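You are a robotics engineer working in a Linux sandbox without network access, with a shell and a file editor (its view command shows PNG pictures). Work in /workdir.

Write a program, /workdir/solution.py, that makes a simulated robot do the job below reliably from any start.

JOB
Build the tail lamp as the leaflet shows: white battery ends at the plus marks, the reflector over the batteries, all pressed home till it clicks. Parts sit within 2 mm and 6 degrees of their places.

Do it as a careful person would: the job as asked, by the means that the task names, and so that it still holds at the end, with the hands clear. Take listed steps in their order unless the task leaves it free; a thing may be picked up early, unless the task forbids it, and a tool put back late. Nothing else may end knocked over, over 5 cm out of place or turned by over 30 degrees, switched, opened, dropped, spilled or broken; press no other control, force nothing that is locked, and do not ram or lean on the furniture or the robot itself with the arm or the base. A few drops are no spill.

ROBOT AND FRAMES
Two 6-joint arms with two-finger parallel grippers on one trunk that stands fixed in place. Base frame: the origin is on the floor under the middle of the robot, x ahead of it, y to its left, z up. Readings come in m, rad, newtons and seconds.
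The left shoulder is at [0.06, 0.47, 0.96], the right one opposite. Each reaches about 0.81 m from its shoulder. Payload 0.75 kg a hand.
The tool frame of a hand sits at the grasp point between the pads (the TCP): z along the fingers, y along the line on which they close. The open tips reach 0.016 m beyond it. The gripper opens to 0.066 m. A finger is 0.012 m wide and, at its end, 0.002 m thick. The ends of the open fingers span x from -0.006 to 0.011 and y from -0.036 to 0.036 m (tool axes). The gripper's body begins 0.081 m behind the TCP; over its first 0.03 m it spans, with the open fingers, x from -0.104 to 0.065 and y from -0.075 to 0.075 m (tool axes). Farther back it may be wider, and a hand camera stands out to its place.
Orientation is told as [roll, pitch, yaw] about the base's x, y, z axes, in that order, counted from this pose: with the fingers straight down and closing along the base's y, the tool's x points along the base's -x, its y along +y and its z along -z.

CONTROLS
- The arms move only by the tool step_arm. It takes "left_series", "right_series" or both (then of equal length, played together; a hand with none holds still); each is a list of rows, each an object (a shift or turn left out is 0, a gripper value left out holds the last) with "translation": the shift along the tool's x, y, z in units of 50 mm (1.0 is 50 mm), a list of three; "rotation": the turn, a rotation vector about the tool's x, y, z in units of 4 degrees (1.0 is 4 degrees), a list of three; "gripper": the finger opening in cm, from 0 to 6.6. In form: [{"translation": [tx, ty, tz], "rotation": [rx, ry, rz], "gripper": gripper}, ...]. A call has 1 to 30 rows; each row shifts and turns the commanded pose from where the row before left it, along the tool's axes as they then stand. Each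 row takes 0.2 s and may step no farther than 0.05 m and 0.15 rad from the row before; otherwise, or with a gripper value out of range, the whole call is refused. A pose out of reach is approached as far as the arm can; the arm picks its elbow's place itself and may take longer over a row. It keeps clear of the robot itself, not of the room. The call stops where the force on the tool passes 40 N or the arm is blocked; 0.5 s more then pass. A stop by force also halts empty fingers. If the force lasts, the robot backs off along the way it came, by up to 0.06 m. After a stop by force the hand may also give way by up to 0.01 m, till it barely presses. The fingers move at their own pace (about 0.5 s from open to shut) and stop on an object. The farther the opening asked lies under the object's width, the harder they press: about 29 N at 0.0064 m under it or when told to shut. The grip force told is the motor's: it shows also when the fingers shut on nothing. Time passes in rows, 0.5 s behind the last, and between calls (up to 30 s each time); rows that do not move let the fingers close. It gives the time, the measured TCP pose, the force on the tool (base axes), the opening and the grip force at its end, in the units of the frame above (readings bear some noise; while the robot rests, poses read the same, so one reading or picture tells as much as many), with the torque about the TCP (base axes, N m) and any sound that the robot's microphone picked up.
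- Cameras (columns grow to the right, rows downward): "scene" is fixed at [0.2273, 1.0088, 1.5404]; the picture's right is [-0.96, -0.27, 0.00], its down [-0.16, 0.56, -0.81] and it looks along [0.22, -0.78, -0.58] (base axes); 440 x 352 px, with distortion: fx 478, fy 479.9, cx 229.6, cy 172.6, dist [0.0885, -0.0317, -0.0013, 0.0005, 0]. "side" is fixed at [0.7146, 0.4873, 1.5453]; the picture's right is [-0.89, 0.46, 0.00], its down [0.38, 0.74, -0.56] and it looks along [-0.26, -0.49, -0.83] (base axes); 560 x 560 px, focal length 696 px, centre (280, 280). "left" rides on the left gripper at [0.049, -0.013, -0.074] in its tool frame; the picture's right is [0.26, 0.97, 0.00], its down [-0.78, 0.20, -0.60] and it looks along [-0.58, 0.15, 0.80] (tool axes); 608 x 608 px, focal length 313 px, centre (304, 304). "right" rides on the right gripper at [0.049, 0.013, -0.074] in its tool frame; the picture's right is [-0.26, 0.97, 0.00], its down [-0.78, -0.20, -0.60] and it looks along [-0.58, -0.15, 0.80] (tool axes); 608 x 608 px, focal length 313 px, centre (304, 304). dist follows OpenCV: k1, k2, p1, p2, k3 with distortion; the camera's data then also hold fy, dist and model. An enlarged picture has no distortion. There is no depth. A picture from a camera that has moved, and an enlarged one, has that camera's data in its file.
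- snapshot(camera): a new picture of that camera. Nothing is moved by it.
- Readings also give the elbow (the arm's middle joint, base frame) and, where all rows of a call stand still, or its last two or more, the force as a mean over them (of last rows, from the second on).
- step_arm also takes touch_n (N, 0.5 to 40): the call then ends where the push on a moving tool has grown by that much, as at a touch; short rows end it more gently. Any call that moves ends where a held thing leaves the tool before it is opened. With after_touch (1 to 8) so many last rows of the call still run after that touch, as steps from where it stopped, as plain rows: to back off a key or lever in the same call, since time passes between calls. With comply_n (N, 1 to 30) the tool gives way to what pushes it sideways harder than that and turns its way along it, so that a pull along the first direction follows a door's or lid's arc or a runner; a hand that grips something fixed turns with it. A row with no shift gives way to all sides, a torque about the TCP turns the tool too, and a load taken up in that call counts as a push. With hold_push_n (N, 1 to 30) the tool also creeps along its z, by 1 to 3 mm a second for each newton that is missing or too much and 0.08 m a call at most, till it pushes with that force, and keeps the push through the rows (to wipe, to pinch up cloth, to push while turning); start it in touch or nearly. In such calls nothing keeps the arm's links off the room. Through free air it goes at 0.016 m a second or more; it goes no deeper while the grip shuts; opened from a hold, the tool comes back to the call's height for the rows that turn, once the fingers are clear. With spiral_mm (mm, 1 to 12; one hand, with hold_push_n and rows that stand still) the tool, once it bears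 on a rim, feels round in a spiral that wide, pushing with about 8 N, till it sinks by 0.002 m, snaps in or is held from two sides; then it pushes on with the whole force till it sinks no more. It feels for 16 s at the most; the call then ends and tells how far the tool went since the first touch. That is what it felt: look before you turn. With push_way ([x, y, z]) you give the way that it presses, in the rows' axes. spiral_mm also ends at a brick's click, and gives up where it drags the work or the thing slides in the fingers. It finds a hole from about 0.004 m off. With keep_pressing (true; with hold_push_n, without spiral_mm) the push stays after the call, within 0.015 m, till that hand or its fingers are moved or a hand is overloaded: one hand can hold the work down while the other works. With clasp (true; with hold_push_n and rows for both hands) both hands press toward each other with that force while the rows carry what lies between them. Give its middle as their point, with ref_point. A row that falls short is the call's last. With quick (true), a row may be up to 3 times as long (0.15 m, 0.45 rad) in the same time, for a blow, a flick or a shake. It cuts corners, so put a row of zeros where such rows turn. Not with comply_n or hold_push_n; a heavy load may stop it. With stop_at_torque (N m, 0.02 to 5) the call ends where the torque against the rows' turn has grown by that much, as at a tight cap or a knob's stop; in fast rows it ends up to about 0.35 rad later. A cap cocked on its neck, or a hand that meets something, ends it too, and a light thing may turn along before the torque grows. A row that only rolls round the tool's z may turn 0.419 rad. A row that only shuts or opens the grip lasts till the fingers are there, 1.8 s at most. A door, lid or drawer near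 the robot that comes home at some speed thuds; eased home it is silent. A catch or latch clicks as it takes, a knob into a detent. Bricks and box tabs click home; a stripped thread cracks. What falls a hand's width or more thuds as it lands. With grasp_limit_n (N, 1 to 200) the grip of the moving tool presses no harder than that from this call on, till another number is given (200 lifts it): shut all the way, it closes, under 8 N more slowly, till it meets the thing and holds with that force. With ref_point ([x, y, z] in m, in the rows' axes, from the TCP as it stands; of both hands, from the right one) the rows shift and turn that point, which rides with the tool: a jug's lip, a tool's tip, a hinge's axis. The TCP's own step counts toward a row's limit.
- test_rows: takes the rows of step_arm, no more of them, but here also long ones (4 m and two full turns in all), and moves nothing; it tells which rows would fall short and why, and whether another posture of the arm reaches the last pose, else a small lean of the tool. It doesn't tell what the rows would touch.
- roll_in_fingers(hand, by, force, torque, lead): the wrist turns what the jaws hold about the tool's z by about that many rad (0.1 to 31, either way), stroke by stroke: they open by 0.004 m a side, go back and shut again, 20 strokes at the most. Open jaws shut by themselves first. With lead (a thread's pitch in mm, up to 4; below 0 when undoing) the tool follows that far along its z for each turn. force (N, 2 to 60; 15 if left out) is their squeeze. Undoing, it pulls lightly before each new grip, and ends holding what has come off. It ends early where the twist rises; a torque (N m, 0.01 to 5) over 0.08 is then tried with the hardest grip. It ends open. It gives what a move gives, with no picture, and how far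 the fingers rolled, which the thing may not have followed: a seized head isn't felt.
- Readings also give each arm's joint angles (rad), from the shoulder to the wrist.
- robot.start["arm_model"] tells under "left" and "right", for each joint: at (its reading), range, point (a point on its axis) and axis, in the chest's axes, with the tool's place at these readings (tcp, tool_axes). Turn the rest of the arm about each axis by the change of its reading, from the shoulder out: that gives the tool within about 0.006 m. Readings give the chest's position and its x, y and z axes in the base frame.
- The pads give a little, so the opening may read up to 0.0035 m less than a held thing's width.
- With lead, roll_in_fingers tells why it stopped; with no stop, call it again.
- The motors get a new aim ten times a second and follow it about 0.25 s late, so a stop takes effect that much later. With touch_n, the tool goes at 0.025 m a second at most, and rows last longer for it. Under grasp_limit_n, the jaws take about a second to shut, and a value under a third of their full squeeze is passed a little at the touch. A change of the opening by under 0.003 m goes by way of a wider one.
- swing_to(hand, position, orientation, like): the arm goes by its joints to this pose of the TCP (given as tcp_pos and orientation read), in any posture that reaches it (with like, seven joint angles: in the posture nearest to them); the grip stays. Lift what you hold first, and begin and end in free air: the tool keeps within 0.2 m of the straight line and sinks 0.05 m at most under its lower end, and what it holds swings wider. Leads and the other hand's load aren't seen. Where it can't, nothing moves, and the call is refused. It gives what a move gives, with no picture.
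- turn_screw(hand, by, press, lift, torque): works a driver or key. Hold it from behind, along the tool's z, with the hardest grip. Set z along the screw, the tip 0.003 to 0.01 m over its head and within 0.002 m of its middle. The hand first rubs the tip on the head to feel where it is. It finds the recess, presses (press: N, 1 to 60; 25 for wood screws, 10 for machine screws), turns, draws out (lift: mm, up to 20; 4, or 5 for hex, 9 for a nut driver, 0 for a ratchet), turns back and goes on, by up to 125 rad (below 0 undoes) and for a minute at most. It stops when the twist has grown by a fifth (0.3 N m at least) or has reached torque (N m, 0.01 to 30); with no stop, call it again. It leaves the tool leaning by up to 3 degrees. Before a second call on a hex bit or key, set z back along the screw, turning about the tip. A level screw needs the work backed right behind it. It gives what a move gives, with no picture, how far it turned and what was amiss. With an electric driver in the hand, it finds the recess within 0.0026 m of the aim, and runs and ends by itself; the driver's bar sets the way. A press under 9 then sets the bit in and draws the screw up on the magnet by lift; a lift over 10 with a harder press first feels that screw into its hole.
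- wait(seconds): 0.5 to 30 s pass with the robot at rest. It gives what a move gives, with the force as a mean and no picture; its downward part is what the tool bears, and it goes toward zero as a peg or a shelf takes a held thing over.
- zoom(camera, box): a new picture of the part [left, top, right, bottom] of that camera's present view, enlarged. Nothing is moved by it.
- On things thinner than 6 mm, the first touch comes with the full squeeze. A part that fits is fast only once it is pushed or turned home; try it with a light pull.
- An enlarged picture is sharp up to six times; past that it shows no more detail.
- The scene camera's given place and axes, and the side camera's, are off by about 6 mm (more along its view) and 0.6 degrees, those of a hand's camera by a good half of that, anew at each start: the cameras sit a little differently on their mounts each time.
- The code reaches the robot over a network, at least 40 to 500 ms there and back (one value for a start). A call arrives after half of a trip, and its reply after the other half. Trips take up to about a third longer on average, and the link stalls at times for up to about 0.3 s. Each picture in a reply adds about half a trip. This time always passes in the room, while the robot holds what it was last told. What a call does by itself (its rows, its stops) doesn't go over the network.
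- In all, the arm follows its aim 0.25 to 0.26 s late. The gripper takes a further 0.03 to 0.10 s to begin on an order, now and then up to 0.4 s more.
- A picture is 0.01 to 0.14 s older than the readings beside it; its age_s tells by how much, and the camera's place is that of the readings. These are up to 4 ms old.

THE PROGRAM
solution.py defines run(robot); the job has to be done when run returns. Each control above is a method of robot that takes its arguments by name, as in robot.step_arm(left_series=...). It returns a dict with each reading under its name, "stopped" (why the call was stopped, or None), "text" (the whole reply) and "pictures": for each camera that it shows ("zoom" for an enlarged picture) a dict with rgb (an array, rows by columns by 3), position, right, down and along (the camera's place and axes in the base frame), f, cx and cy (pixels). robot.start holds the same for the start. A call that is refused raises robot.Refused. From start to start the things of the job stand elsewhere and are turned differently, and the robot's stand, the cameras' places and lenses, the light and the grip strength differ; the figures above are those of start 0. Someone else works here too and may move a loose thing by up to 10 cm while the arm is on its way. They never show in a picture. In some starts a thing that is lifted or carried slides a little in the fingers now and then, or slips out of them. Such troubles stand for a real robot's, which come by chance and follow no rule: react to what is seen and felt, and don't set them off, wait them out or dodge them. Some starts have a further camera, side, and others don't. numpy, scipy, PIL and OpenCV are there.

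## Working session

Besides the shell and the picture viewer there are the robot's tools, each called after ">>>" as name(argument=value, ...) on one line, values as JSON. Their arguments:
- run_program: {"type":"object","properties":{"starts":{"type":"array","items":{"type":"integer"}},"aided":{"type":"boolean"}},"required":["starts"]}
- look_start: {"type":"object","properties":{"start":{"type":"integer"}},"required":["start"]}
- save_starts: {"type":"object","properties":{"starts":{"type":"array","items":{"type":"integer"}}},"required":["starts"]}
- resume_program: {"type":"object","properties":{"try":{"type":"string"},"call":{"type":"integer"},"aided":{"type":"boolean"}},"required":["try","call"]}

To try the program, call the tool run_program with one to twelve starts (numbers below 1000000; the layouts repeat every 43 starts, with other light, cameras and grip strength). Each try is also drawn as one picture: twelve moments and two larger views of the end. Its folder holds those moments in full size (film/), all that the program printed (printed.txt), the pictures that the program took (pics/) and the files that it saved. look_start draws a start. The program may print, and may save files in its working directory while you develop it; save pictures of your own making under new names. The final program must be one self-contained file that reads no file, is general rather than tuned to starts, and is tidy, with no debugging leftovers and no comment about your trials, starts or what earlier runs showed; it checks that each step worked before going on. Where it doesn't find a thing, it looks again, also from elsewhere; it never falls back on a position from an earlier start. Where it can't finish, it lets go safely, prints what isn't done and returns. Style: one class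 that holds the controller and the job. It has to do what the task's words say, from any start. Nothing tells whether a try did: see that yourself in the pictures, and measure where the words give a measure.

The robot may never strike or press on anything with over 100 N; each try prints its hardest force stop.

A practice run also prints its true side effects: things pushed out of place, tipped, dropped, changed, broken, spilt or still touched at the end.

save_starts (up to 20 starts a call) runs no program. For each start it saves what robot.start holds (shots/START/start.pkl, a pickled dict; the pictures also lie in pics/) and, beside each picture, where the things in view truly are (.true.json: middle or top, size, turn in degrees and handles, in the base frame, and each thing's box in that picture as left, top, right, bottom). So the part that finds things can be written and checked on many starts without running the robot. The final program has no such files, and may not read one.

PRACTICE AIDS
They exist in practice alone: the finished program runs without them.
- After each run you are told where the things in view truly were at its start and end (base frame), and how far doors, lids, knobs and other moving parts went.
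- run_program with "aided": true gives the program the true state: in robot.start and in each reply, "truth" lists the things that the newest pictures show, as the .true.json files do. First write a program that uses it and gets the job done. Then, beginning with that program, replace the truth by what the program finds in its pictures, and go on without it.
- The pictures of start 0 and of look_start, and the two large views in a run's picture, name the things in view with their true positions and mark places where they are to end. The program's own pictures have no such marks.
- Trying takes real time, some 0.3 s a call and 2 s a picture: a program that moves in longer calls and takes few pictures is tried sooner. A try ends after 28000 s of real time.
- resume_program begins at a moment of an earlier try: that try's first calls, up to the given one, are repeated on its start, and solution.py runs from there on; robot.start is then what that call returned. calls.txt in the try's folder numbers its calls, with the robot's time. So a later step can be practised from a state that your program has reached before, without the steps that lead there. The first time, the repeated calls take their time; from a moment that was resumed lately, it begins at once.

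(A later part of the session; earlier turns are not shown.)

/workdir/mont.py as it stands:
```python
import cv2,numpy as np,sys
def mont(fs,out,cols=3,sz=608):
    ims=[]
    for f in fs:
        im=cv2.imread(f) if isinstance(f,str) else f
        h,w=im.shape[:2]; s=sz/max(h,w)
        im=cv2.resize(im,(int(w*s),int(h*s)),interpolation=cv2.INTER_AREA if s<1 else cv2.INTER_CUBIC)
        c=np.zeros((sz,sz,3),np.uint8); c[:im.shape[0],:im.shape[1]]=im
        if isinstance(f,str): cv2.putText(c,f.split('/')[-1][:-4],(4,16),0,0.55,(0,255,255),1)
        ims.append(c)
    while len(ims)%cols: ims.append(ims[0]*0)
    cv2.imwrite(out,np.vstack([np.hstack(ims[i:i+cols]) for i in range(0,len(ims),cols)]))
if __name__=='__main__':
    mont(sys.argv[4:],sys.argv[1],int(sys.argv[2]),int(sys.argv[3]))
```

```bash
cd /workdir; sed -n '/MOVE circuit/,$p' runs/030_start62/log.txt | cut -c1-260 | head -230
```

```text
 154 MOVE circuit board left x0 yaw-90 lean-0 heel0 w38 from (332 129 756.2 -83°) to None clock 332.7
 156   sight base far True 0.50/1246[-1.3 -2.9 -0.3  0.1  0.5 -0. ] 0.50/1246[ 1.2  1.5 -0.3  0.1  0.3  4.6] (446 233 739.7 -161°)
 158   sight circuit board far True 0.57/368[-2.4  0.1  0.5 -0.1  0.   0. ] 0.57/368[ 0.1  1.8  0.5 -0.1 -0.1 -7.6] (333 129 758.4 -83°)
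 160    home True 1 [-1.5 -0.8 -0.7 -0.3  0.2 -0. ] q3 1.70
 161   sight circuit board near True 0.56/391[-0.3 -0.3  0.  -0.   0.1  0.1] (333 128 758.6 -83°)
 162    grip 52.0 -> 51.7
 165    home True 3 [ 0.6  0.  -0.1  0.1 -0.2 -0.2] q3 1.70
 166       tip [331.6 130.7 756.9] F [0.5 1.3 2.3]
 167    grip 0.0 -> 36.9
 169   held 0.58/318[-0.1 -0.   0.6 -0.2  2.  -0. ] width 36.9
 171   cmp 0.59/318[ 0.  -0.1  0.  -0.1  0.   0. ] 0.50/705[-0.  -0.7 -0.3 -0.   0.1  0. ] REL [ 3.   0.6 18.2  0.1 -0.5 -0.1]
 172    home True 1 [-0.3  0.5  1.6 -0.2  0.4 -0.3] q3 1.68
 178    home True 5 [ 0.2  0.2 -0.1  0.1  0.1  0.1] q3 1.68
 179   cmp 0.53/318[ 0.  -0.1  0.1  0.1  0.1 -0. ] 0.49/684[ 0.3  0.1 -0.3  0.  -0.   0.1] REL [-1.4  0.8  9.   0.   0.  -0.2]
 180       rel [ 0.6 -2.   0.9 -0.8 -0.5 -0.2] F [-2.3  2.   3.8] want [ 0. 18.  0.  0.  0.  0.] got [ 0.  18.5 -0.4 -0.4 -1.4 -0.7]
 180   lowered [ 0.6 -2.   0.9]
 181   cmp 0.56/318[-0.   0.   0.1 -0.1 -0.   0. ] 0.51/677[ 0.8 -1.8 -0.1 -0.1  0.  -1. ] REL [-0.2  0.3  1.1 -0.8 -0.6  0.8]
 182    bear 6 z 752.6 [-2.3  1.1  9.3]
 183    bear 12 z 752.4 [ 0.2  0.7 16.1]
 184    bear 19 z 752.2 [-0.4 -0.2 23.4]
 188       rel [-0.6  0.2  0.4 -0.9 -0.4  0.6] F [-4.9  3.   4.9] want [  0.3  26.5   0.9  -1.8 -38.2  -0.2] got [  0.7  27.2  -1.5  -3.1 -33.3   0.9]
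 188   left lamp False 0.28/633[ 3.2  1.3  0.7 -0.1 -0.5 -0.1]
 189    bear 6 z 752.4 [ 0.2  0.5 10. ]
 190    bear 12 z 752.2 [-1.6  2.3 17.1]
 191    bear 19 z 752.1 [ 1.8 -0.4 23.5]
 194    grip 38.9 -> 38.9
 195       tip [418.6 223.9 765.4] F [-1.4  0.6 -4.8]
 196   left lamp True 0.52/1156[-0.5  0.7  0.2  0.  -0.   0.5]
 197       tip [417.  225.3 783.5] F [-1.9  0.  -4.8]
 198  FIT_IN raised seated False clock 421.4
Trouble: the circuit board is not down in its place.
 200    grip 74.2 -> 66.2
 201       tip [414.8 227.1 834.1] F [-2.2  0.5 -4.3]
 201 MOVE circuit board left x0 yaw0 lean-0 heel0 w38 from (420 223 752.5 -161°) to None clock 426.2
 203   sight base far True 0.40/1300[ 0.5  2.5  0.3  0.  -0.3  0.4] 0.40/1300[ 5.4  2.2  0.3 -0.1 -0.   3.9] (446 230 740.9 -161°)
 205   sight circuit board far True 0.65/364[ 2.   1.8  0.6  1.  -0.3  0.6] 0.65/364[-1.1 -1.4  0.6  0.2 -0.3  4.7] (419 221 753.1 -160°)
 207    home True 1 [-0.7  0.3  0.5 -0.   0.1  0.4] q3 1.71
 208   sight circuit board near True 0.62/393[ 0.4  0.4  0.1 -0.  -0.   0.1] (418 221 753.3 -160°)
 209    grip 52.0 -> 51.8
 210    home True 1 [ 0.1  0.1 -0.6 -0.2 -0.1  0.4] q3 1.71
 211       tip [419.1 220.8 753.8] F [-3.3  1.9  2.1]
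 212    home True 1 [ 0.8 -0.5 -0.7 -0.2 -0.1 -0. ] q3 1.71
 213    grip 0.0 -> 36.9
 215   held 0.59/338[-0.8 -0.1  0.  -0.2  0.1  0.5] width 36.9
 217   cmp 0.57/338[-0. -0.  0.  0.  0.  0.] 0.18/677[-4.4  1.1  3.2  0.  -0.6 -0.1] 0.21/716[-4.7 -1.6  2.4 -0.1  0.  -0.9] REL None
 217  FIT_IN raised seated False clock 461.0
Trouble: the lamp is not where it was.
 217  put_down (418 221 753.3 -160°)
 219   held 0.59/338[-0.  0. -0. -0. -0. -0.] width 36.9
 220    home True 1 [ 0.1  1.5  0.3  0.6  0.1 -0.2] q3 1.71
 223    grip 48.0 -> 47.9
 224       tip [416.9 220.5 774. ] F [ 0.3 -0.2 -4.7]
 226   sight circuit board far True 0.64/368[ 0.1 -0.1 -0.2  0.1 -0.3 -0.1] 0.64/368[-1.9  0.5 -0.2  0.2 -0.3  4.6] (417 221 753.1 -160°)
 228    grip 74.0 -> 66.0
 229       tip [415.6 220.9 829.1] F [-0.7  0.6 -5.1]
 234   cand base 0.45/1415 0.34/1481 0.45/1415 0.15/1486 0.10/1502 0.20/1481 0.18/1317 0.13/1255 0.20/1364 | base(443 232 739.7 -161°)1.11/0.45
 239   cand base 0.46/1565 0.38/1468 0.46/1565 0.14/1501 0.12/1504 0.20/1432 0.13/1210 0.17/1211 0.18/1331 | base(444 231 739.7 -161°)1.11/0.46
 244   cand base 0.43/1332 0.28/1357 0.43/1332 0.17/1345 0.13/1354 0.21/1205 0.13/1279 0.12/1193 0.17/1206 | base(445 231 738.0 -161°)1.02/0.43
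 250   cand base 0.03/1288 0.02/1159 0.09/1349 0.06/1411 0.05/1354 0.07/1405 0.16/1290 0.12/1322 0.17/1266 | 
 255   cand base 0.06/1453 0.05/1403 0.08/1424 0.07/1416 0.07/1361 0.08/1422 0.13/1373 0.10/1316 0.13/1373 | 
 260   cand base 0.06/1235 0.07/1237 0.07/1231 0.10/1416 0.10/1343 0.11/1394 0.08/1211 0.05/1423 0.08/1168 | 
 260 SURVEY base(444 231 739.4 -161°) table 739.8 clock 636.5
 260 MOVE circuit board left x0 yaw-90 lean8 heel0 w38 from (418 221 755.7 -160°) to None clock 636.5
 263   sight base far True 0.44/1270[-2.   0.4  1.6  0.4  0.1  0.2] 0.44/1270[ 3.  -0.   1.6  0.1  0.4  4. ] 0.44/1270[-0.  0.  0.  0.  0.  0.] (445 232 740.9 -161°)
 265   sight circuit board far True 0.66/391[-0.9 -1.1 -2.5 -0.3  0.2  0.1] 0.66/391[ 0.2  2.7 -2.5 -0.3  0.1  4.6] (417 222 753.2 -160°)
 267   sight circuit board near True 0.66/387[-0.1  0.   0.4  0.1 -0.   0. ] (418 222 753.6 -160°)
 268    grip 52.0 -> 52.1
 270    home True 2 [ 0.2 -0.5 -0.5  0.2 -0.   0.1] q3 1.81
 271       tip [418.6 222.1 754.9] F [ 0.7 -0.6  5.8]
 276    home True 5 [-0.2 -1.5 -0.6 -0.2  0.1 -0.5] q3 1.81
 277    grip 0.0 -> 37.0
 279   held 0.60/330[-0.   1.4  0.  -0.   0.2  0.3] width 37.0
 281   cmp 0.58/330[ 0.  -0.   0.  -0.1  0.   0. ] 0.21/675[ 5.   2.2  2.3 -0.3 -0.3 -0.8] 0.20/558[ 4.4 10.8  1.   0.1  0.2 -0.6] REL None
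 281  FIT_IN raised seated False clock 707.1
Trouble: the lamp is not where it was.
 281  put_down (418 222 753.6 -160°)
 283   held 0.60/330[-0.  0. -0.  0. -0. -0.] width 37.0
 284    home True 1 [-1.2 -0.4  1.   0.1  0.3  0. ] q3 1.81
 288    grip 48.0 -> 47.8
 289       tip [417.8 221.  774.8] F [-0.1  0.3 -4.6]
 291   sight circuit board far True 0.67/391[-1.9 -0.5 -0.5 -0.2  0.1  0.2] 0.67/391[-1.3  1.2 -0.5 -0.2  0.1  4.9] (420 222 753.1 -160°)
 293    grip 73.7 -> 65.7
 294       tip [418.4 222.3 829. ] F [-0.3  1.1 -5. ]
 299   cand base 0.44/1400 0.32/1464 0.44/1400 0.15/1435 0.10/1509 0.22/1418 0.19/1364 0.16/1368 0.20/1367 | base(447 232 739.7 -161°)1.09/0.44
 304   cand base 0.44/1541 0.37/1464 0.44/1541 0.17/1502 0.12/1511 0.22/1583 0.19/1392 0.15/1202 0.19/1386 | base(448 231 739.8 -161°)1.11/0.44
 309   cand base 0.43/1329 0.38/1280 0.43/1337 0.13/1497 0.13/1381 0.19/1290 0.14/1233 0.12/1285 0.18/1223 | base(449 230 738.4 -161°)1.00/0.43
 315   cand base 0.03/1230 0.02/1145 0.09/1339 0.06/1411 0.04/1375 0.07/1402 0.16/1291 0.11/1367 0.17/1266 | 
 320   cand base 0.06/1405 0.07/1361 0.07/1359 0.07/1451 0.05/1323 0.08/1415 0.12/1372 0.10/1316 0.13/1372 | 
 325   cand base 0.08/1211 0.06/1162 0.08/1208 0.07/1235 0.09/1382 0.09/1406 0.10/1380 0.10/1334 0.12/1358 | 
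 325 SURVEY base(448 231 739.5 -161°) table 739.0 clock 873.8
 325 MOVE circuit board left x0 yaw180 lean-0 heel0 w38 from (420 222 755.0 -160°) to None clock 873.8
 329   sight base far True 0.41/867[-0.7 -0.5  1.4  0.2  0.1  0.1] 0.41/867[-3.3  1.2  1.4 -0.1  0.3  4. ] 0.41/867[-0. -0.  0.  0.  0.  0.] (448 232 740.8 -161°)
 331   sight circuit board far True 0.63/393[-0.7 -0.1 -2.  -0.2  0.1 -0. ] 0.63/393[ 1.8  1.2 -2.1 -0.3  0.1  4.8] (421 222 752.9 -160°)
 333   sight circuit board near True 0.63/393[ 0.1 -0.3  0.   0.   0.1 -0. ] (421 222 752.9 -160°)
 334    grip 52.0 -> 51.8
 336    home True 2 [-0.3  0.4  0.3  0.   0.1  0.3] q3 1.71
 337       tip [420.8 222.1 752.7] F [ 1.5 -0.9  2.7]
 338    grip 0.0 -> 36.7
 340   held 0.59/336[ 0.1  0.   0.1 -0.1 -0.1  0.1] width 36.7
 342   cmp 0.57/336[ 0.   0.   0.  -0.  -0.1 -0. ] 0.21/424[ 4.1 -1.5 -0.3  0.2 -0.1 -0.2] 0.28/428[ 5.   2.1  2.6  1.  -0.1 -0.4] REL [-3.3 -4.6 13.3 -1.4 -0.4  0.6]
 343    home True 1 [ 1.3  0.2  1.4  0.9  0.1 -0.1] q3 1.72
 346    home True 2 [ 0.2  0.1 -0.   0.1  0.1  0.1] q3 1.73
 347   cmp 0.57/336[ 0.   0.   0.  -0.  -0.1 -0. ] 0.27/406[ 1.1  0.5 -0.4 -0.1 -0.3 -0.7] 0.37/464[ 0.6  1.2  2.2 -0.  -0.8 -0.9] REL [-1.5  0.4  6.  -0.1  0.5  0.8]
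 353    home True 6 [ 0.2  0.7  0.6  0.1 -0.5  0.3] q3 1.73
 354   cmp 0.57/336[-0.  -0.   0.  -0.  -0.1  0. ] 0.27/409[ 1.   0.2 -0.6 -0.4 -0.1 -1.2] 0.37/467[ 0.5  0.6  1.7  0.  -0.3 -1. ] REL [-1.5  0.4  6.  -0.1  0.6  0.8]
 355    home True 1 [-0.5 -0.1  0.5 -0.1 -0.3 -0.1] q3 1.73
 356   cmp 0.57/336[ 0.  -0.  -0.  -0.  -0.1 -0. ] 0.28/409[ 1.7  1.  -0.5 -0.3 -0.1 -0.9] 0.37/468[ 1.3  1.3  1.8  0.1 -0.3 -0.7] REL [-1.5  0.4  6.   0.   0.6  0.8]
 359    home True 3 [ 0.  -0.   0.  -0.3 -0.5 -0.3] q3 1.73
 360   cmp 0.57/336[ 0.  -0.  -0.  -0.  -0.1 -0. ] 0.29/409[ 1.2  0.8 -0.  -0.2 -0.  -0.7] 0.37/468[ 0.7  1.2  2.3  0.2 -0.2 -0.5] REL [-1.5  0.5  6.1  0.1  0.6  0.9]
 361    home True 1 [ 0.   0.2 -0.5 -0.3 -0.5 -0.2] q3 1.73
 362   cmp 0.56/335[ 0.  -0.   0.   0.  -0.1  0. ] 0.28/406[ 1.4  0.6 -0.3 -0.2 -0.2 -0.6] 0.29/405[ 1.1  0.6  0.7 -0.5 -0.1 -0.8] REL [-2.   0.7  8.2  0.8  0.6  1.1]
 363       rel [-1.  -2.   1.1  0.1  0.2  1. ] F [-0.7  1.   2.2] want [ 0.  16.5  0.   0.   0.   0. ] got [ 0.1 15.8  0.7 -4.9 -3.   1.3]
 363   lowered [-1.  -2.   1.1]
 364   cmp 0.57/336[ 0.   0.   0.  -0.  -0.1 -0. ] 0.48/476[-0.9 -2.   0.9  0.1  0.2  0.2] REL [-0.1 -0.1  0.3 -0.1  0.   0.7]
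 365    bear 6 z 759.5 [ 1.6 -1.9  1.5]
 366    bear 12 z 752.9 [ 5.9 -4.7  9.7]
 367    bear 19 z 752.6 [ 5.6 -4.6 20.8]
 371       rel [  7.9  -9.6 -12.4  -1.5  -1.2   0.5] F [-1.7  0.7  5.9] want [ -0.2  34.9   2.1   3.3 -38.4  -6.5] got [ -0.1  32.9   7.7   4.4 -40.8 -11.8]
 371   left lamp False 0.16/431[ 3.1 -2.1 -3.8  0.2 -0.7 -0.7]
 372    bear 6 z 752.4 [ 1.5 -0.2 10.5]
 373    bear 12 z 752.3 [ 3.5 -2.7 15.8]
 374    bear 19 z 752.1 [ 4.4 -3.1 22.6]
 377    grip 38.9 -> 38.4
 378       tip [403.7 225.5 769.6] F [ 0.   0.2 -3.7]
 380       tip [406.6 224.  754.5] F [-0.4  0.5  6.5]
 380   left lamp False 0.13/947[ 1.  -1.  -1.  -0.3  1.7 -0.2]
 382    grip 38.3 -> 38.6
 383       tip [407.  224.5 771.4] F [ 0.8 -1.6 -4.9]
 385       tip [404.6 226.2 754.9] F [-2.8  2.1  6. ]
 385   left lamp False 0.13/1022[ 1.   0.5 -1.9 -0.5  1.1 -1.1]
 387    grip 39.6 -> 39.6
 388       tip [404.8 226.9 771.5] F [-0.1 -0.3 -4.8]
 390       tip [407.4 226.1 754.7] F [ 1.5 -0.1  2.1]
 390   left lamp False 0.18/946[ 0.9 -5.9 -2.5 -0.2  0.7 -0.1]
 392    grip 38.6 -> 39.3
 393       tip [408.2 226.4 771.9] F [ 0.8 -1.2 -4.1]
 395       tip [409.3 225.4 754.4] F [-1.1  0.4  2. ]
 395   left lamp False 0.13/969[ 0.1 -4.5 -1.5 -1.4  1.3 -1.7]
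 397    grip 38.0 -> 38.5
 398       tip [409.7 226.3 769.6] F [-0.6 -0.2 -4.7]
 400       tip [410.3 224.8 754.4] F [ 1.6 -2.5  7.7]
 400   left lamp False 0.14/975[-0.1 -4.3 -1.8 -1.5  1.2 -1.7]
 401       tip [409.2 225.4 773.7] F [-0.6  0.7 -4.6]
 402  FIT_IN raised seated False clock 1072.0
Trouble: the circuit board is not down in its place.
 404    grip 73.4 -> 65.4
 405       tip [410.3 226.5 825.2] F [ 0.  -1.7 -4.2]
Giving up: there is no way to bring the circuit board and the lamp together.
 407    grip 73.4 -> 65.4
 408       tip [412.3 227.2 855.5] F [-0.8  0.6 -5. ]
Not done: circuit board, mirror block, seal, lens, reflector.
 410 END clock 1094.7
```

```bash
cd /workdir; grep -E "MOVE|PULL|seat_seen|Trouble" runs/030_start58/log.txt | cut -c1-300; ls runs/030_start58/film
```

```text
  43 MOVE battery right x0 yaw180 lean-0 heel0 w14 from (338 -146 756.6 71°) to None clock 84.7
  77 MOVE battery right x0 yaw0 lean-0 heel0 w14 from (297 -129 757.1 -109°) to None clock 185.9
 109 MOVE circuit board left x0 yaw180 lean8 heel0 w38 from (349 176 756.3 -88°) to None clock 265.4
 152 MOVE mirror block left x0 yaw-90 lean32 heel0 w22 from (209 144 738.8 59°) to (380 -52 739.1 -135°) clock 369.7
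 176 MOVE mirror block right x0 yaw-90 lean-0 heel0 w22 from (382 -57 740.1 45°) to None clock 433.5
 209   seat_seen 0.45/767[ 0.   0.  -0.2  0.   0.  -0. ] 0.71/195[-0.4 -0.1  0.4  0.1  0.1  0.2] 0.72/194[-0.5 -0.1 -3.7 -0.   0.1  0.2] 0.71/195[-0.5 -0.2 -7.8 -0.1  0.1  0.2] 0.70/161[-0.4  0.1  0.1  0.1 -0.   0.1] OFF [-0.4  0.1  0.1  0.1 -0.   0.1]
 214   seat_seen 0.48/1209[-0.7 -0.2 -0.2 -0.1 -0.1  0. ] 0.79/217[-0.4 -0.2  1.  -0.2 -0.3  0.2] 0.79/217[-0.4 -0.4 -2.9 -0.4 -0.3  0.2] 0.78/217[-0.5 -0.7 -6.5 -1.  -0.2  0.2] 0.78/195[-0.4  0.1  0.1  0.1 -0.   0.3] OFF [-0.4  0.1  0.1  0.1 -0.   0.3]
 214 MOVE seal left x0 yaw180 lean-0 heel0 w58 from (434 144 758.4 -88°) to None clock 536.4
 247   seat_seen 0.56/1004[-0.2 -0.7  0.2 -0.1 -0.1  0.1] 0.75/219[ 0.5 -0.3  0.4  0.1  0.   0.1] 0.75/219[ 0.6 -0.3 -2.6 -0.   0.1  0.1] 0.58/403[-3.1 -0.1 -3.9 -4.8 -0.4  0.1] 0.75/216[ 0.5 -0.3  0.2  0.  -0.   0.1] OFF [ 0.5 -0.3  0.2  0.  -0.   0.1]
 249 MOVE lens right x0 yaw0 lean8 heel0 w58 from (463 -50 738.6 -121°) to None clock 655.3
 289 MOVE reflector left x0 yaw180 lean-0 heel0 w44 from (351 111 756.9 -88°) to None clock 759.9
00_0s.png
01_26s.png
02_63s.png
03_90s.png
04_137s.png
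05_175s.png
06_257s.png
07_336s.png
08_430s.png
09_537s.png
10_745s.png
11_851s.png
```

View /workdir/runs/030_start58/film.png

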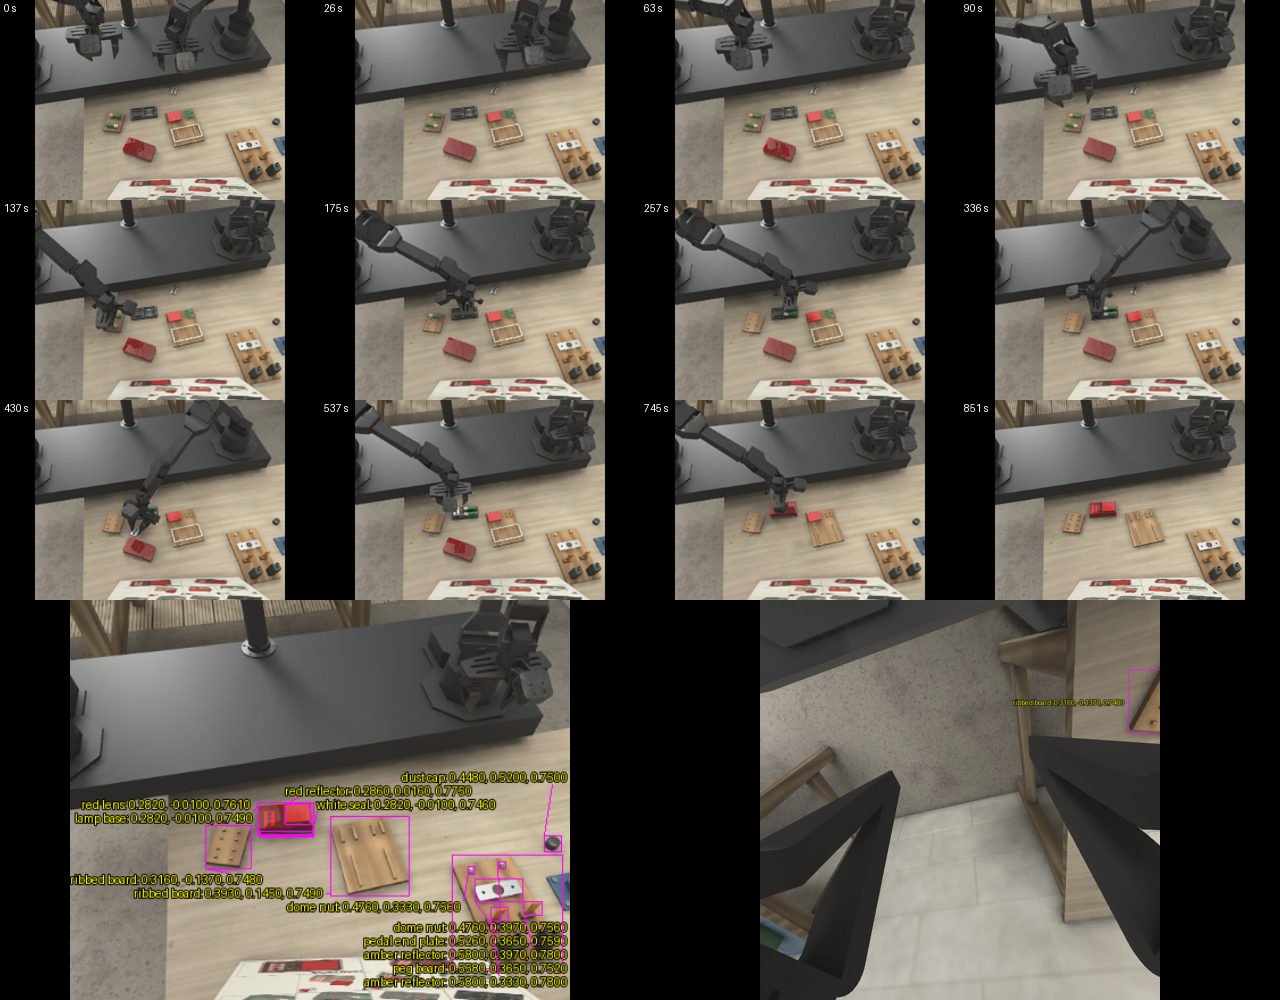

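```bash
cd /workdir; sed -n '176,192p' runs/030_start62/calls.txt | cut -c1-420; grep -n heard runs/030_start62/log.txt | cut -c1-200; echo; for d in runs/030_start5* runs/030_start6[0-1] runs/029_start4*; do sed -n '/MOVE circuit/,/FIT_IN/p' $d/log.txt | grep -E "lowered|heard|bear|cmp" | tail -n 6 | sed -E 's/cmp .*REL/REL/' | cut -c1-90 | awk '{$1=$1;print}' | paste -sd'|'; done
```

```text
176 386.7 s step_arm
177 388.3 s step_arm
178 390.7 s step_arm
179 390.8 s zoom
180 393.6 s step_arm
181 393.7 s zoom
182 395.8 s step_arm
183 397.2 s step_arm
184 398.6 s step_arm
185 400.4 s step_arm
186 402.2 s step_arm
187 402.3 s zoom
188 406.2 s step_arm
189 407.9 s step_arm
190 409.3 s step_arm
191 410.7 s step_arm
192 412.5 s step_arm
54:      [call 72 heard snap stopped None ]
89:      [call 127 heard snap stopped None ]

144 REL [-1.8 -1.4 18.5 -0.5 0.3 0.1]|151 REL [-1.2 1.2 9. -0.2 0.1 0.1]|152 lowered [-0.8 -2. 1.3]|153 REL [-0.2 -0.4 1.2 -0.9 -0.1 0.8]|[call 154 heard snap stopped None ]|154 bear 6 z 750.8 [ 4. -8.1 9.3]
173 REL [-1.1 -2.5 17.6 -0.5 0.1 -0.1]|180 REL [ 1.1 0.5 8.6 -0.2 0.8 -0. ]|181 lowered [-1.8 -0.1 1.2]|182 REL [-0.5 -0.1 1.2 -0.7 1.5 -0. ]|[call 183 heard snap stopped None ]|183 bear 6 z 750.3 [ 1.2 -0.7 8.1]
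145 REL [ 2.3 2. 18.4 -0. 0.1 -0.7]|148 REL [-2.1 -0.3 8.5 -0.4 -0.2 -0.2]|[call 149 heard snap stopped None ]|149 lowered [2.4 0.9 0.2]|150 REL [ 0.1 -0. 0.4 -0. -1.5 -0.1]
139 REL [ 0.8 1.1 15.3 0. 0.2 -0.2]|142 REL [ 1.3 0.9 9.1 0. -0.1 0.1]|143 lowered [-0.6 -0.2 2.4]|144 REL [-0.5 -0.2 2.2 -0.3 0.7 0. ]|[call 145 heard snap stopped None ]|145 bear 6 z 751.2 [ 0.8 -1. 9. ]
132 REL [ 0.8 -2.3 20.1 -0.6 0.2 0.1]|143 REL [-2.1 -0.8 8.8 -0.2 0. 0.1]|144 lowered [-0.1 -0.2 2.7]|145 REL [-0.3 -0.1 2.8 0.2 -0.5 0.1]|[call 146 heard snap stopped None ]|146 bear 6 z 748.5 [ 2.2 -1.6 3.5]
185 REL [-2.9 3. 15.1 -0.3 1. 0.4]|195 REL [ 0.6 1. 8.4 0.4 -0.1 -0.1]|196 lowered [-1.7 -0.9 1.5]|197 REL [-0.6 -0.4 1.5 -0.1 0.7 0.1]|[call 198 heard snap stopped None ]|198 bear 6 z 751.3 [ 2.1 -4.1 9. ]
149 REL [ 1.7 -0.4 18.5 0.1 -0.1 0.2]|154 REL [-0.5 -1.7 8.7 -0. 0.2 -0.3]|155 lowered [0.2 0.4 1.9]|156 REL [ 0.2 0.2 1.9 0.6 -0.1 -0.4]|[call 157 heard snap stopped None ]|157 bear 6 z 750.6 [-1.5 -1.1 7.3]
153 REL [ 3.7 1. 20.9 -0.3 -0. -0.1]|157 REL [ 1.1 -0.6 7.9 -0. -0.2 0.1]|158 lowered [-0.3 1.6 1.4]|159 REL [-0.4 0.4 1.5 0.8 0.1 -0.6]|[call 160 heard snap stopped None ]|160 bear 6 z 750.3 [ 5. -7.4 8.8]
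132 REL [ 2.5 1.2 20.7 0. 0.1 -0.1]|137 REL [ 1.1 -1.3 8.6 0. 0.3 0.1]|138 lowered [-1. 0.2 1.6]|139 REL [-0.5 0.1 1.7 0.3 0.5 0.1]|[call 140 heard snap stopped None ]|140 bear 6 z 749.1 [ 3.1 -3.5 9. ]
158 REL [-2.9 1.6 20.1 -0. 0.5 -0.3]|166 REL [ 1.2 1.1 8.7 0.3 -0.3 0.6]|167 lowered [-1.1 -1.1 1.7]|168 REL [-0.4 -0.4 1.4 -0.1 0.3 0.8]|[call 169 heard snap stopped None ]|169 bear 6 z 747.8 [ 1.7 -2.8 8.3]
```

```bash
cd /workdir; python3 mont.py v/a.png 3 520 runs/030_start62/d0179_cmp.jpg runs/030_start62/d0181_cmp.jpg runs/030_start62/d0188_well.jpg runs/030_start62/d0196_well.jpg runs/030_start62/d0208*.jpg runs/030_start62/d0217_cmp.jpg
```

```text
(no output)
```

View /workdir/v/a.png

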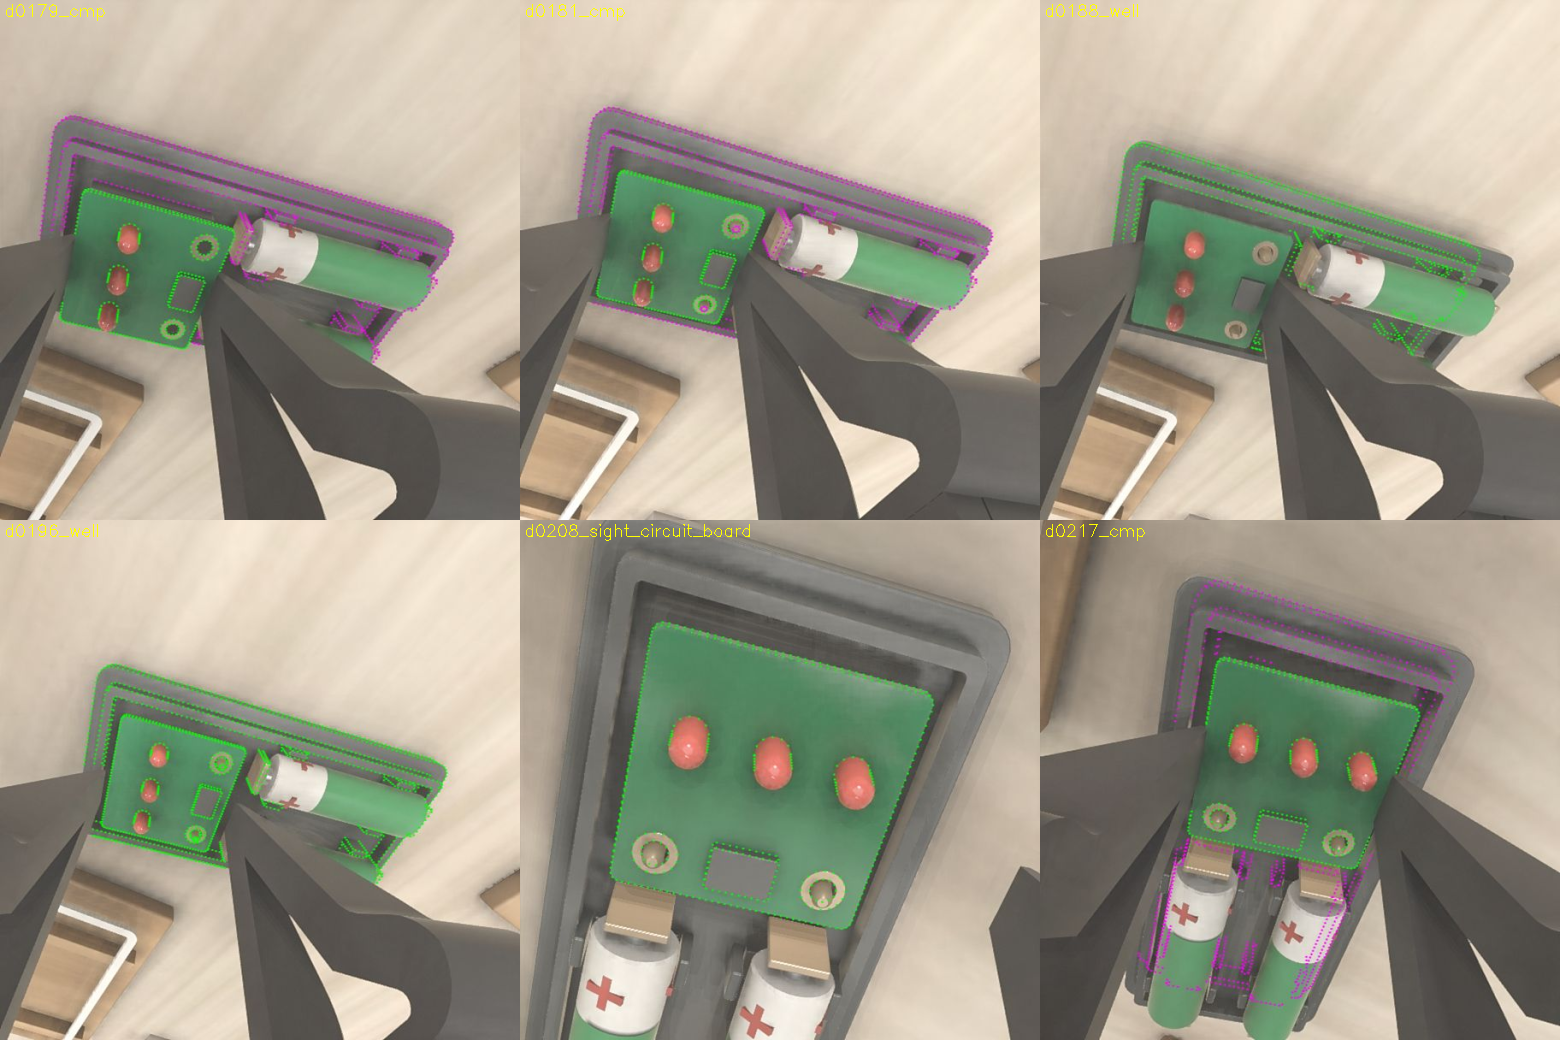

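```bash
cd /workdir; for s in 55 56 57 59 60 61 63 64 65 66; do echo == $s; grep -E "MOVE|TURN|Trouble|FIT_IN|PULL|PUSH|LIE|lowered|left lamp|Giving|bear 19|stopped [a-zA-M]|heard [^Ns]" runs/030_start$s/log.txt | cut -c1-130 | awk '{ $1=$1; print }' | sed -E 's/heel0 //; s/ clock.*//; s/ tip .*//; s/FIT_IN None seated True/OK/; s/(left lamp [A-Za-z]+ [0-9.]+).*/\1/; s/ to None//; s/^[0-9]+ (low|LIE|PUSH|left|OK)/\1/' | paste -sd'|' | sed 's/|[0-9]* MOVE/\n MOVE/g' | grep -E "Trouble|left lamp.*left lamp|LIE.*LIE.*LIE.*LIE.*LIE|bear|lowered.*lowered|PULL|heard"; done
```

```text
== 55
 MOVE seal left x0 yaw0 lean8 w58 from (406 87 758.4 93°)|lowered [-1.8 -0.9 6.7]|LIE seal [-1.8 -0.4 3.5 -1. -2.6 -0. ]|PUSH True -1.0|OK|227 PULL lens right x0 yaw90 lean16 w0 (603 -178 737.9 106°) (545 -195 738.2 106°)
== 56
 MOVE lens left x0 yaw180 lean-0 w58 from (441 54 739.2 40°)|lowered [-3.2 -1.4 3.6]|LIE lens [-3.5 -0.8 1.2 -0.1 -2. -0.1]|PUSH True -1.0|LIE lens [-2.6 -0.7 1.4 -0. -2.1 -0.2]|LIE lens [-2.2 -0.6 1.1 -0.1 -2. -0.2]|PUSH True -1.0|LIE lens [ 0.8 -0.5 0.9 0.1 -0.3 -0.1]|LIE lens [ 0.9 -0.5 0.9 -0. -0.2 -0.1]|OK
== 57
 MOVE base left x15 yaw0 lean16 w58 from (430 -37 737.7 106°) to (402 355 738.2 160°)|Trouble: the fingers didn't get round the base.
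== 59
== 60
43 MOVE base right x30 yaw0 lean32 w58 from (490 61 741.0 -115°) to (383 25 740.9 -120°)|Trouble: the fingers didn't get round the base.
 MOVE battery right x0 yaw0 lean16 w14 from (344 -79 757.0 110°)|[call 126 heard None stopped stopped in row 9 (right hand): the held thing left the tool; the commanded pose is now the meas|Trouble: the battery is not in the fingers.
 MOVE lens right x18 yaw0 lean8 w58 from (504 -120 738.7 -67°)|Trouble: the lens is not where it was.|318 PULL lens right x0 yaw-90 lean28 w0 (597 -109 740.7 -63°) (501 -134 740.5 -63°)
== 61
 MOVE seal right x0 yaw0 lean8 w58 from (363 23 757.2 -95°)|[call 209 heard None stopped stopped in row 10 (right hand): the held thing left the tool; the commanded pose is now the mea|209 FIT_IN raised seated False|Trouble: the seal is not in the fingers.
== 63
 MOVE battery right x0 yaw0 lean-0 w14 from (438 -50 754.8 86°)|lowered [-0.3 -1.2 11.1]|left lamp True 0.49|lowered [2.1 0.7 8.1]|OK
 MOVE mirror block left x0 yaw-90 lean8 w22 from (300 112 736.2 -152°)|lowered [ 0.8 -0.2 7.3]|left lamp True 0.48|lowered [-0.2 -0.7 6.6]|OK
== 64
 MOVE seal left x0 yaw180 lean8 w58 from (523 126 758.6 -115°)|lowered [-2.2 -1.5 6.9]|LIE seal [ 2.3 -0.9 -0.2 -0.4 -1. -0.1]|LIE seal [-1.4 -0.6 3.5 -0.1 -3. -0.1]|PUSH True -1.0|OK|359 PULL lens right x0 yaw-90 lean16 w0 (604 -227 740.7 -72°) (575 -235 740.0 -72°)
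== 65
 MOVE reflector right x0 yaw0 lean8 w44 from (417 -9 755.5 -79°)|[call 292 heard None stopped stopped in row 5 (right hand): the held thing left the tool; the commanded pose is now the meas|292 FIT_IN raised seated False|Trouble: the reflector is not in the fingers.
 MOVE reflector left x0 yaw180 lean-0 w44 from (315 1 770.3 -83°)|[call 318 heard None stopped stopped in row 12 (left hand): the held thing left the tool; the commanded pose is now the meas|318 FIT_IN raised seated False|Trouble: the reflector is not in the fingers.
 MOVE reflector right x0 yaw-90 lean-0 w52 from (315 -0 770.5 -83°)|Trouble: the fingers didn't close on the reflector.
== 66
 MOVE mirror block left x0 yaw0 lean16 w37 from (540 150 736.6 159°)|lowered [-0.5 0.5 7.1]|left lamp True 0.47|lowered [1.2 0.6 5.3]|OK
 MOVE seal right x0 yaw180 lean16 w58 from (420 20 755.5 74°)|lowered [-3. 0.9 7. ]|LIE seal [-3.4 -0.4 3.6 -0.2 -3. 0. ]|PUSH True -1.0|LIE seal [-1.5 0. 3.6 -0.1 -3. 0.1]|PUSH True -1.0|OK|269 PULL lens right x0 yaw120 lean28 w0 (622 -170 736.2 88°) (565 -185 736.4 88°)|Trouble: the lens is not where it was.
 MOVE lens right x-32 yaw180 lean40 w58 from (592 -94 735.8 88°) to (535 -64 737.0 40°)|304 PULL lens right x0 yaw120 lean28 w0 (591 -95 736.3 88°) (549 -136 735.8 88°)
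```

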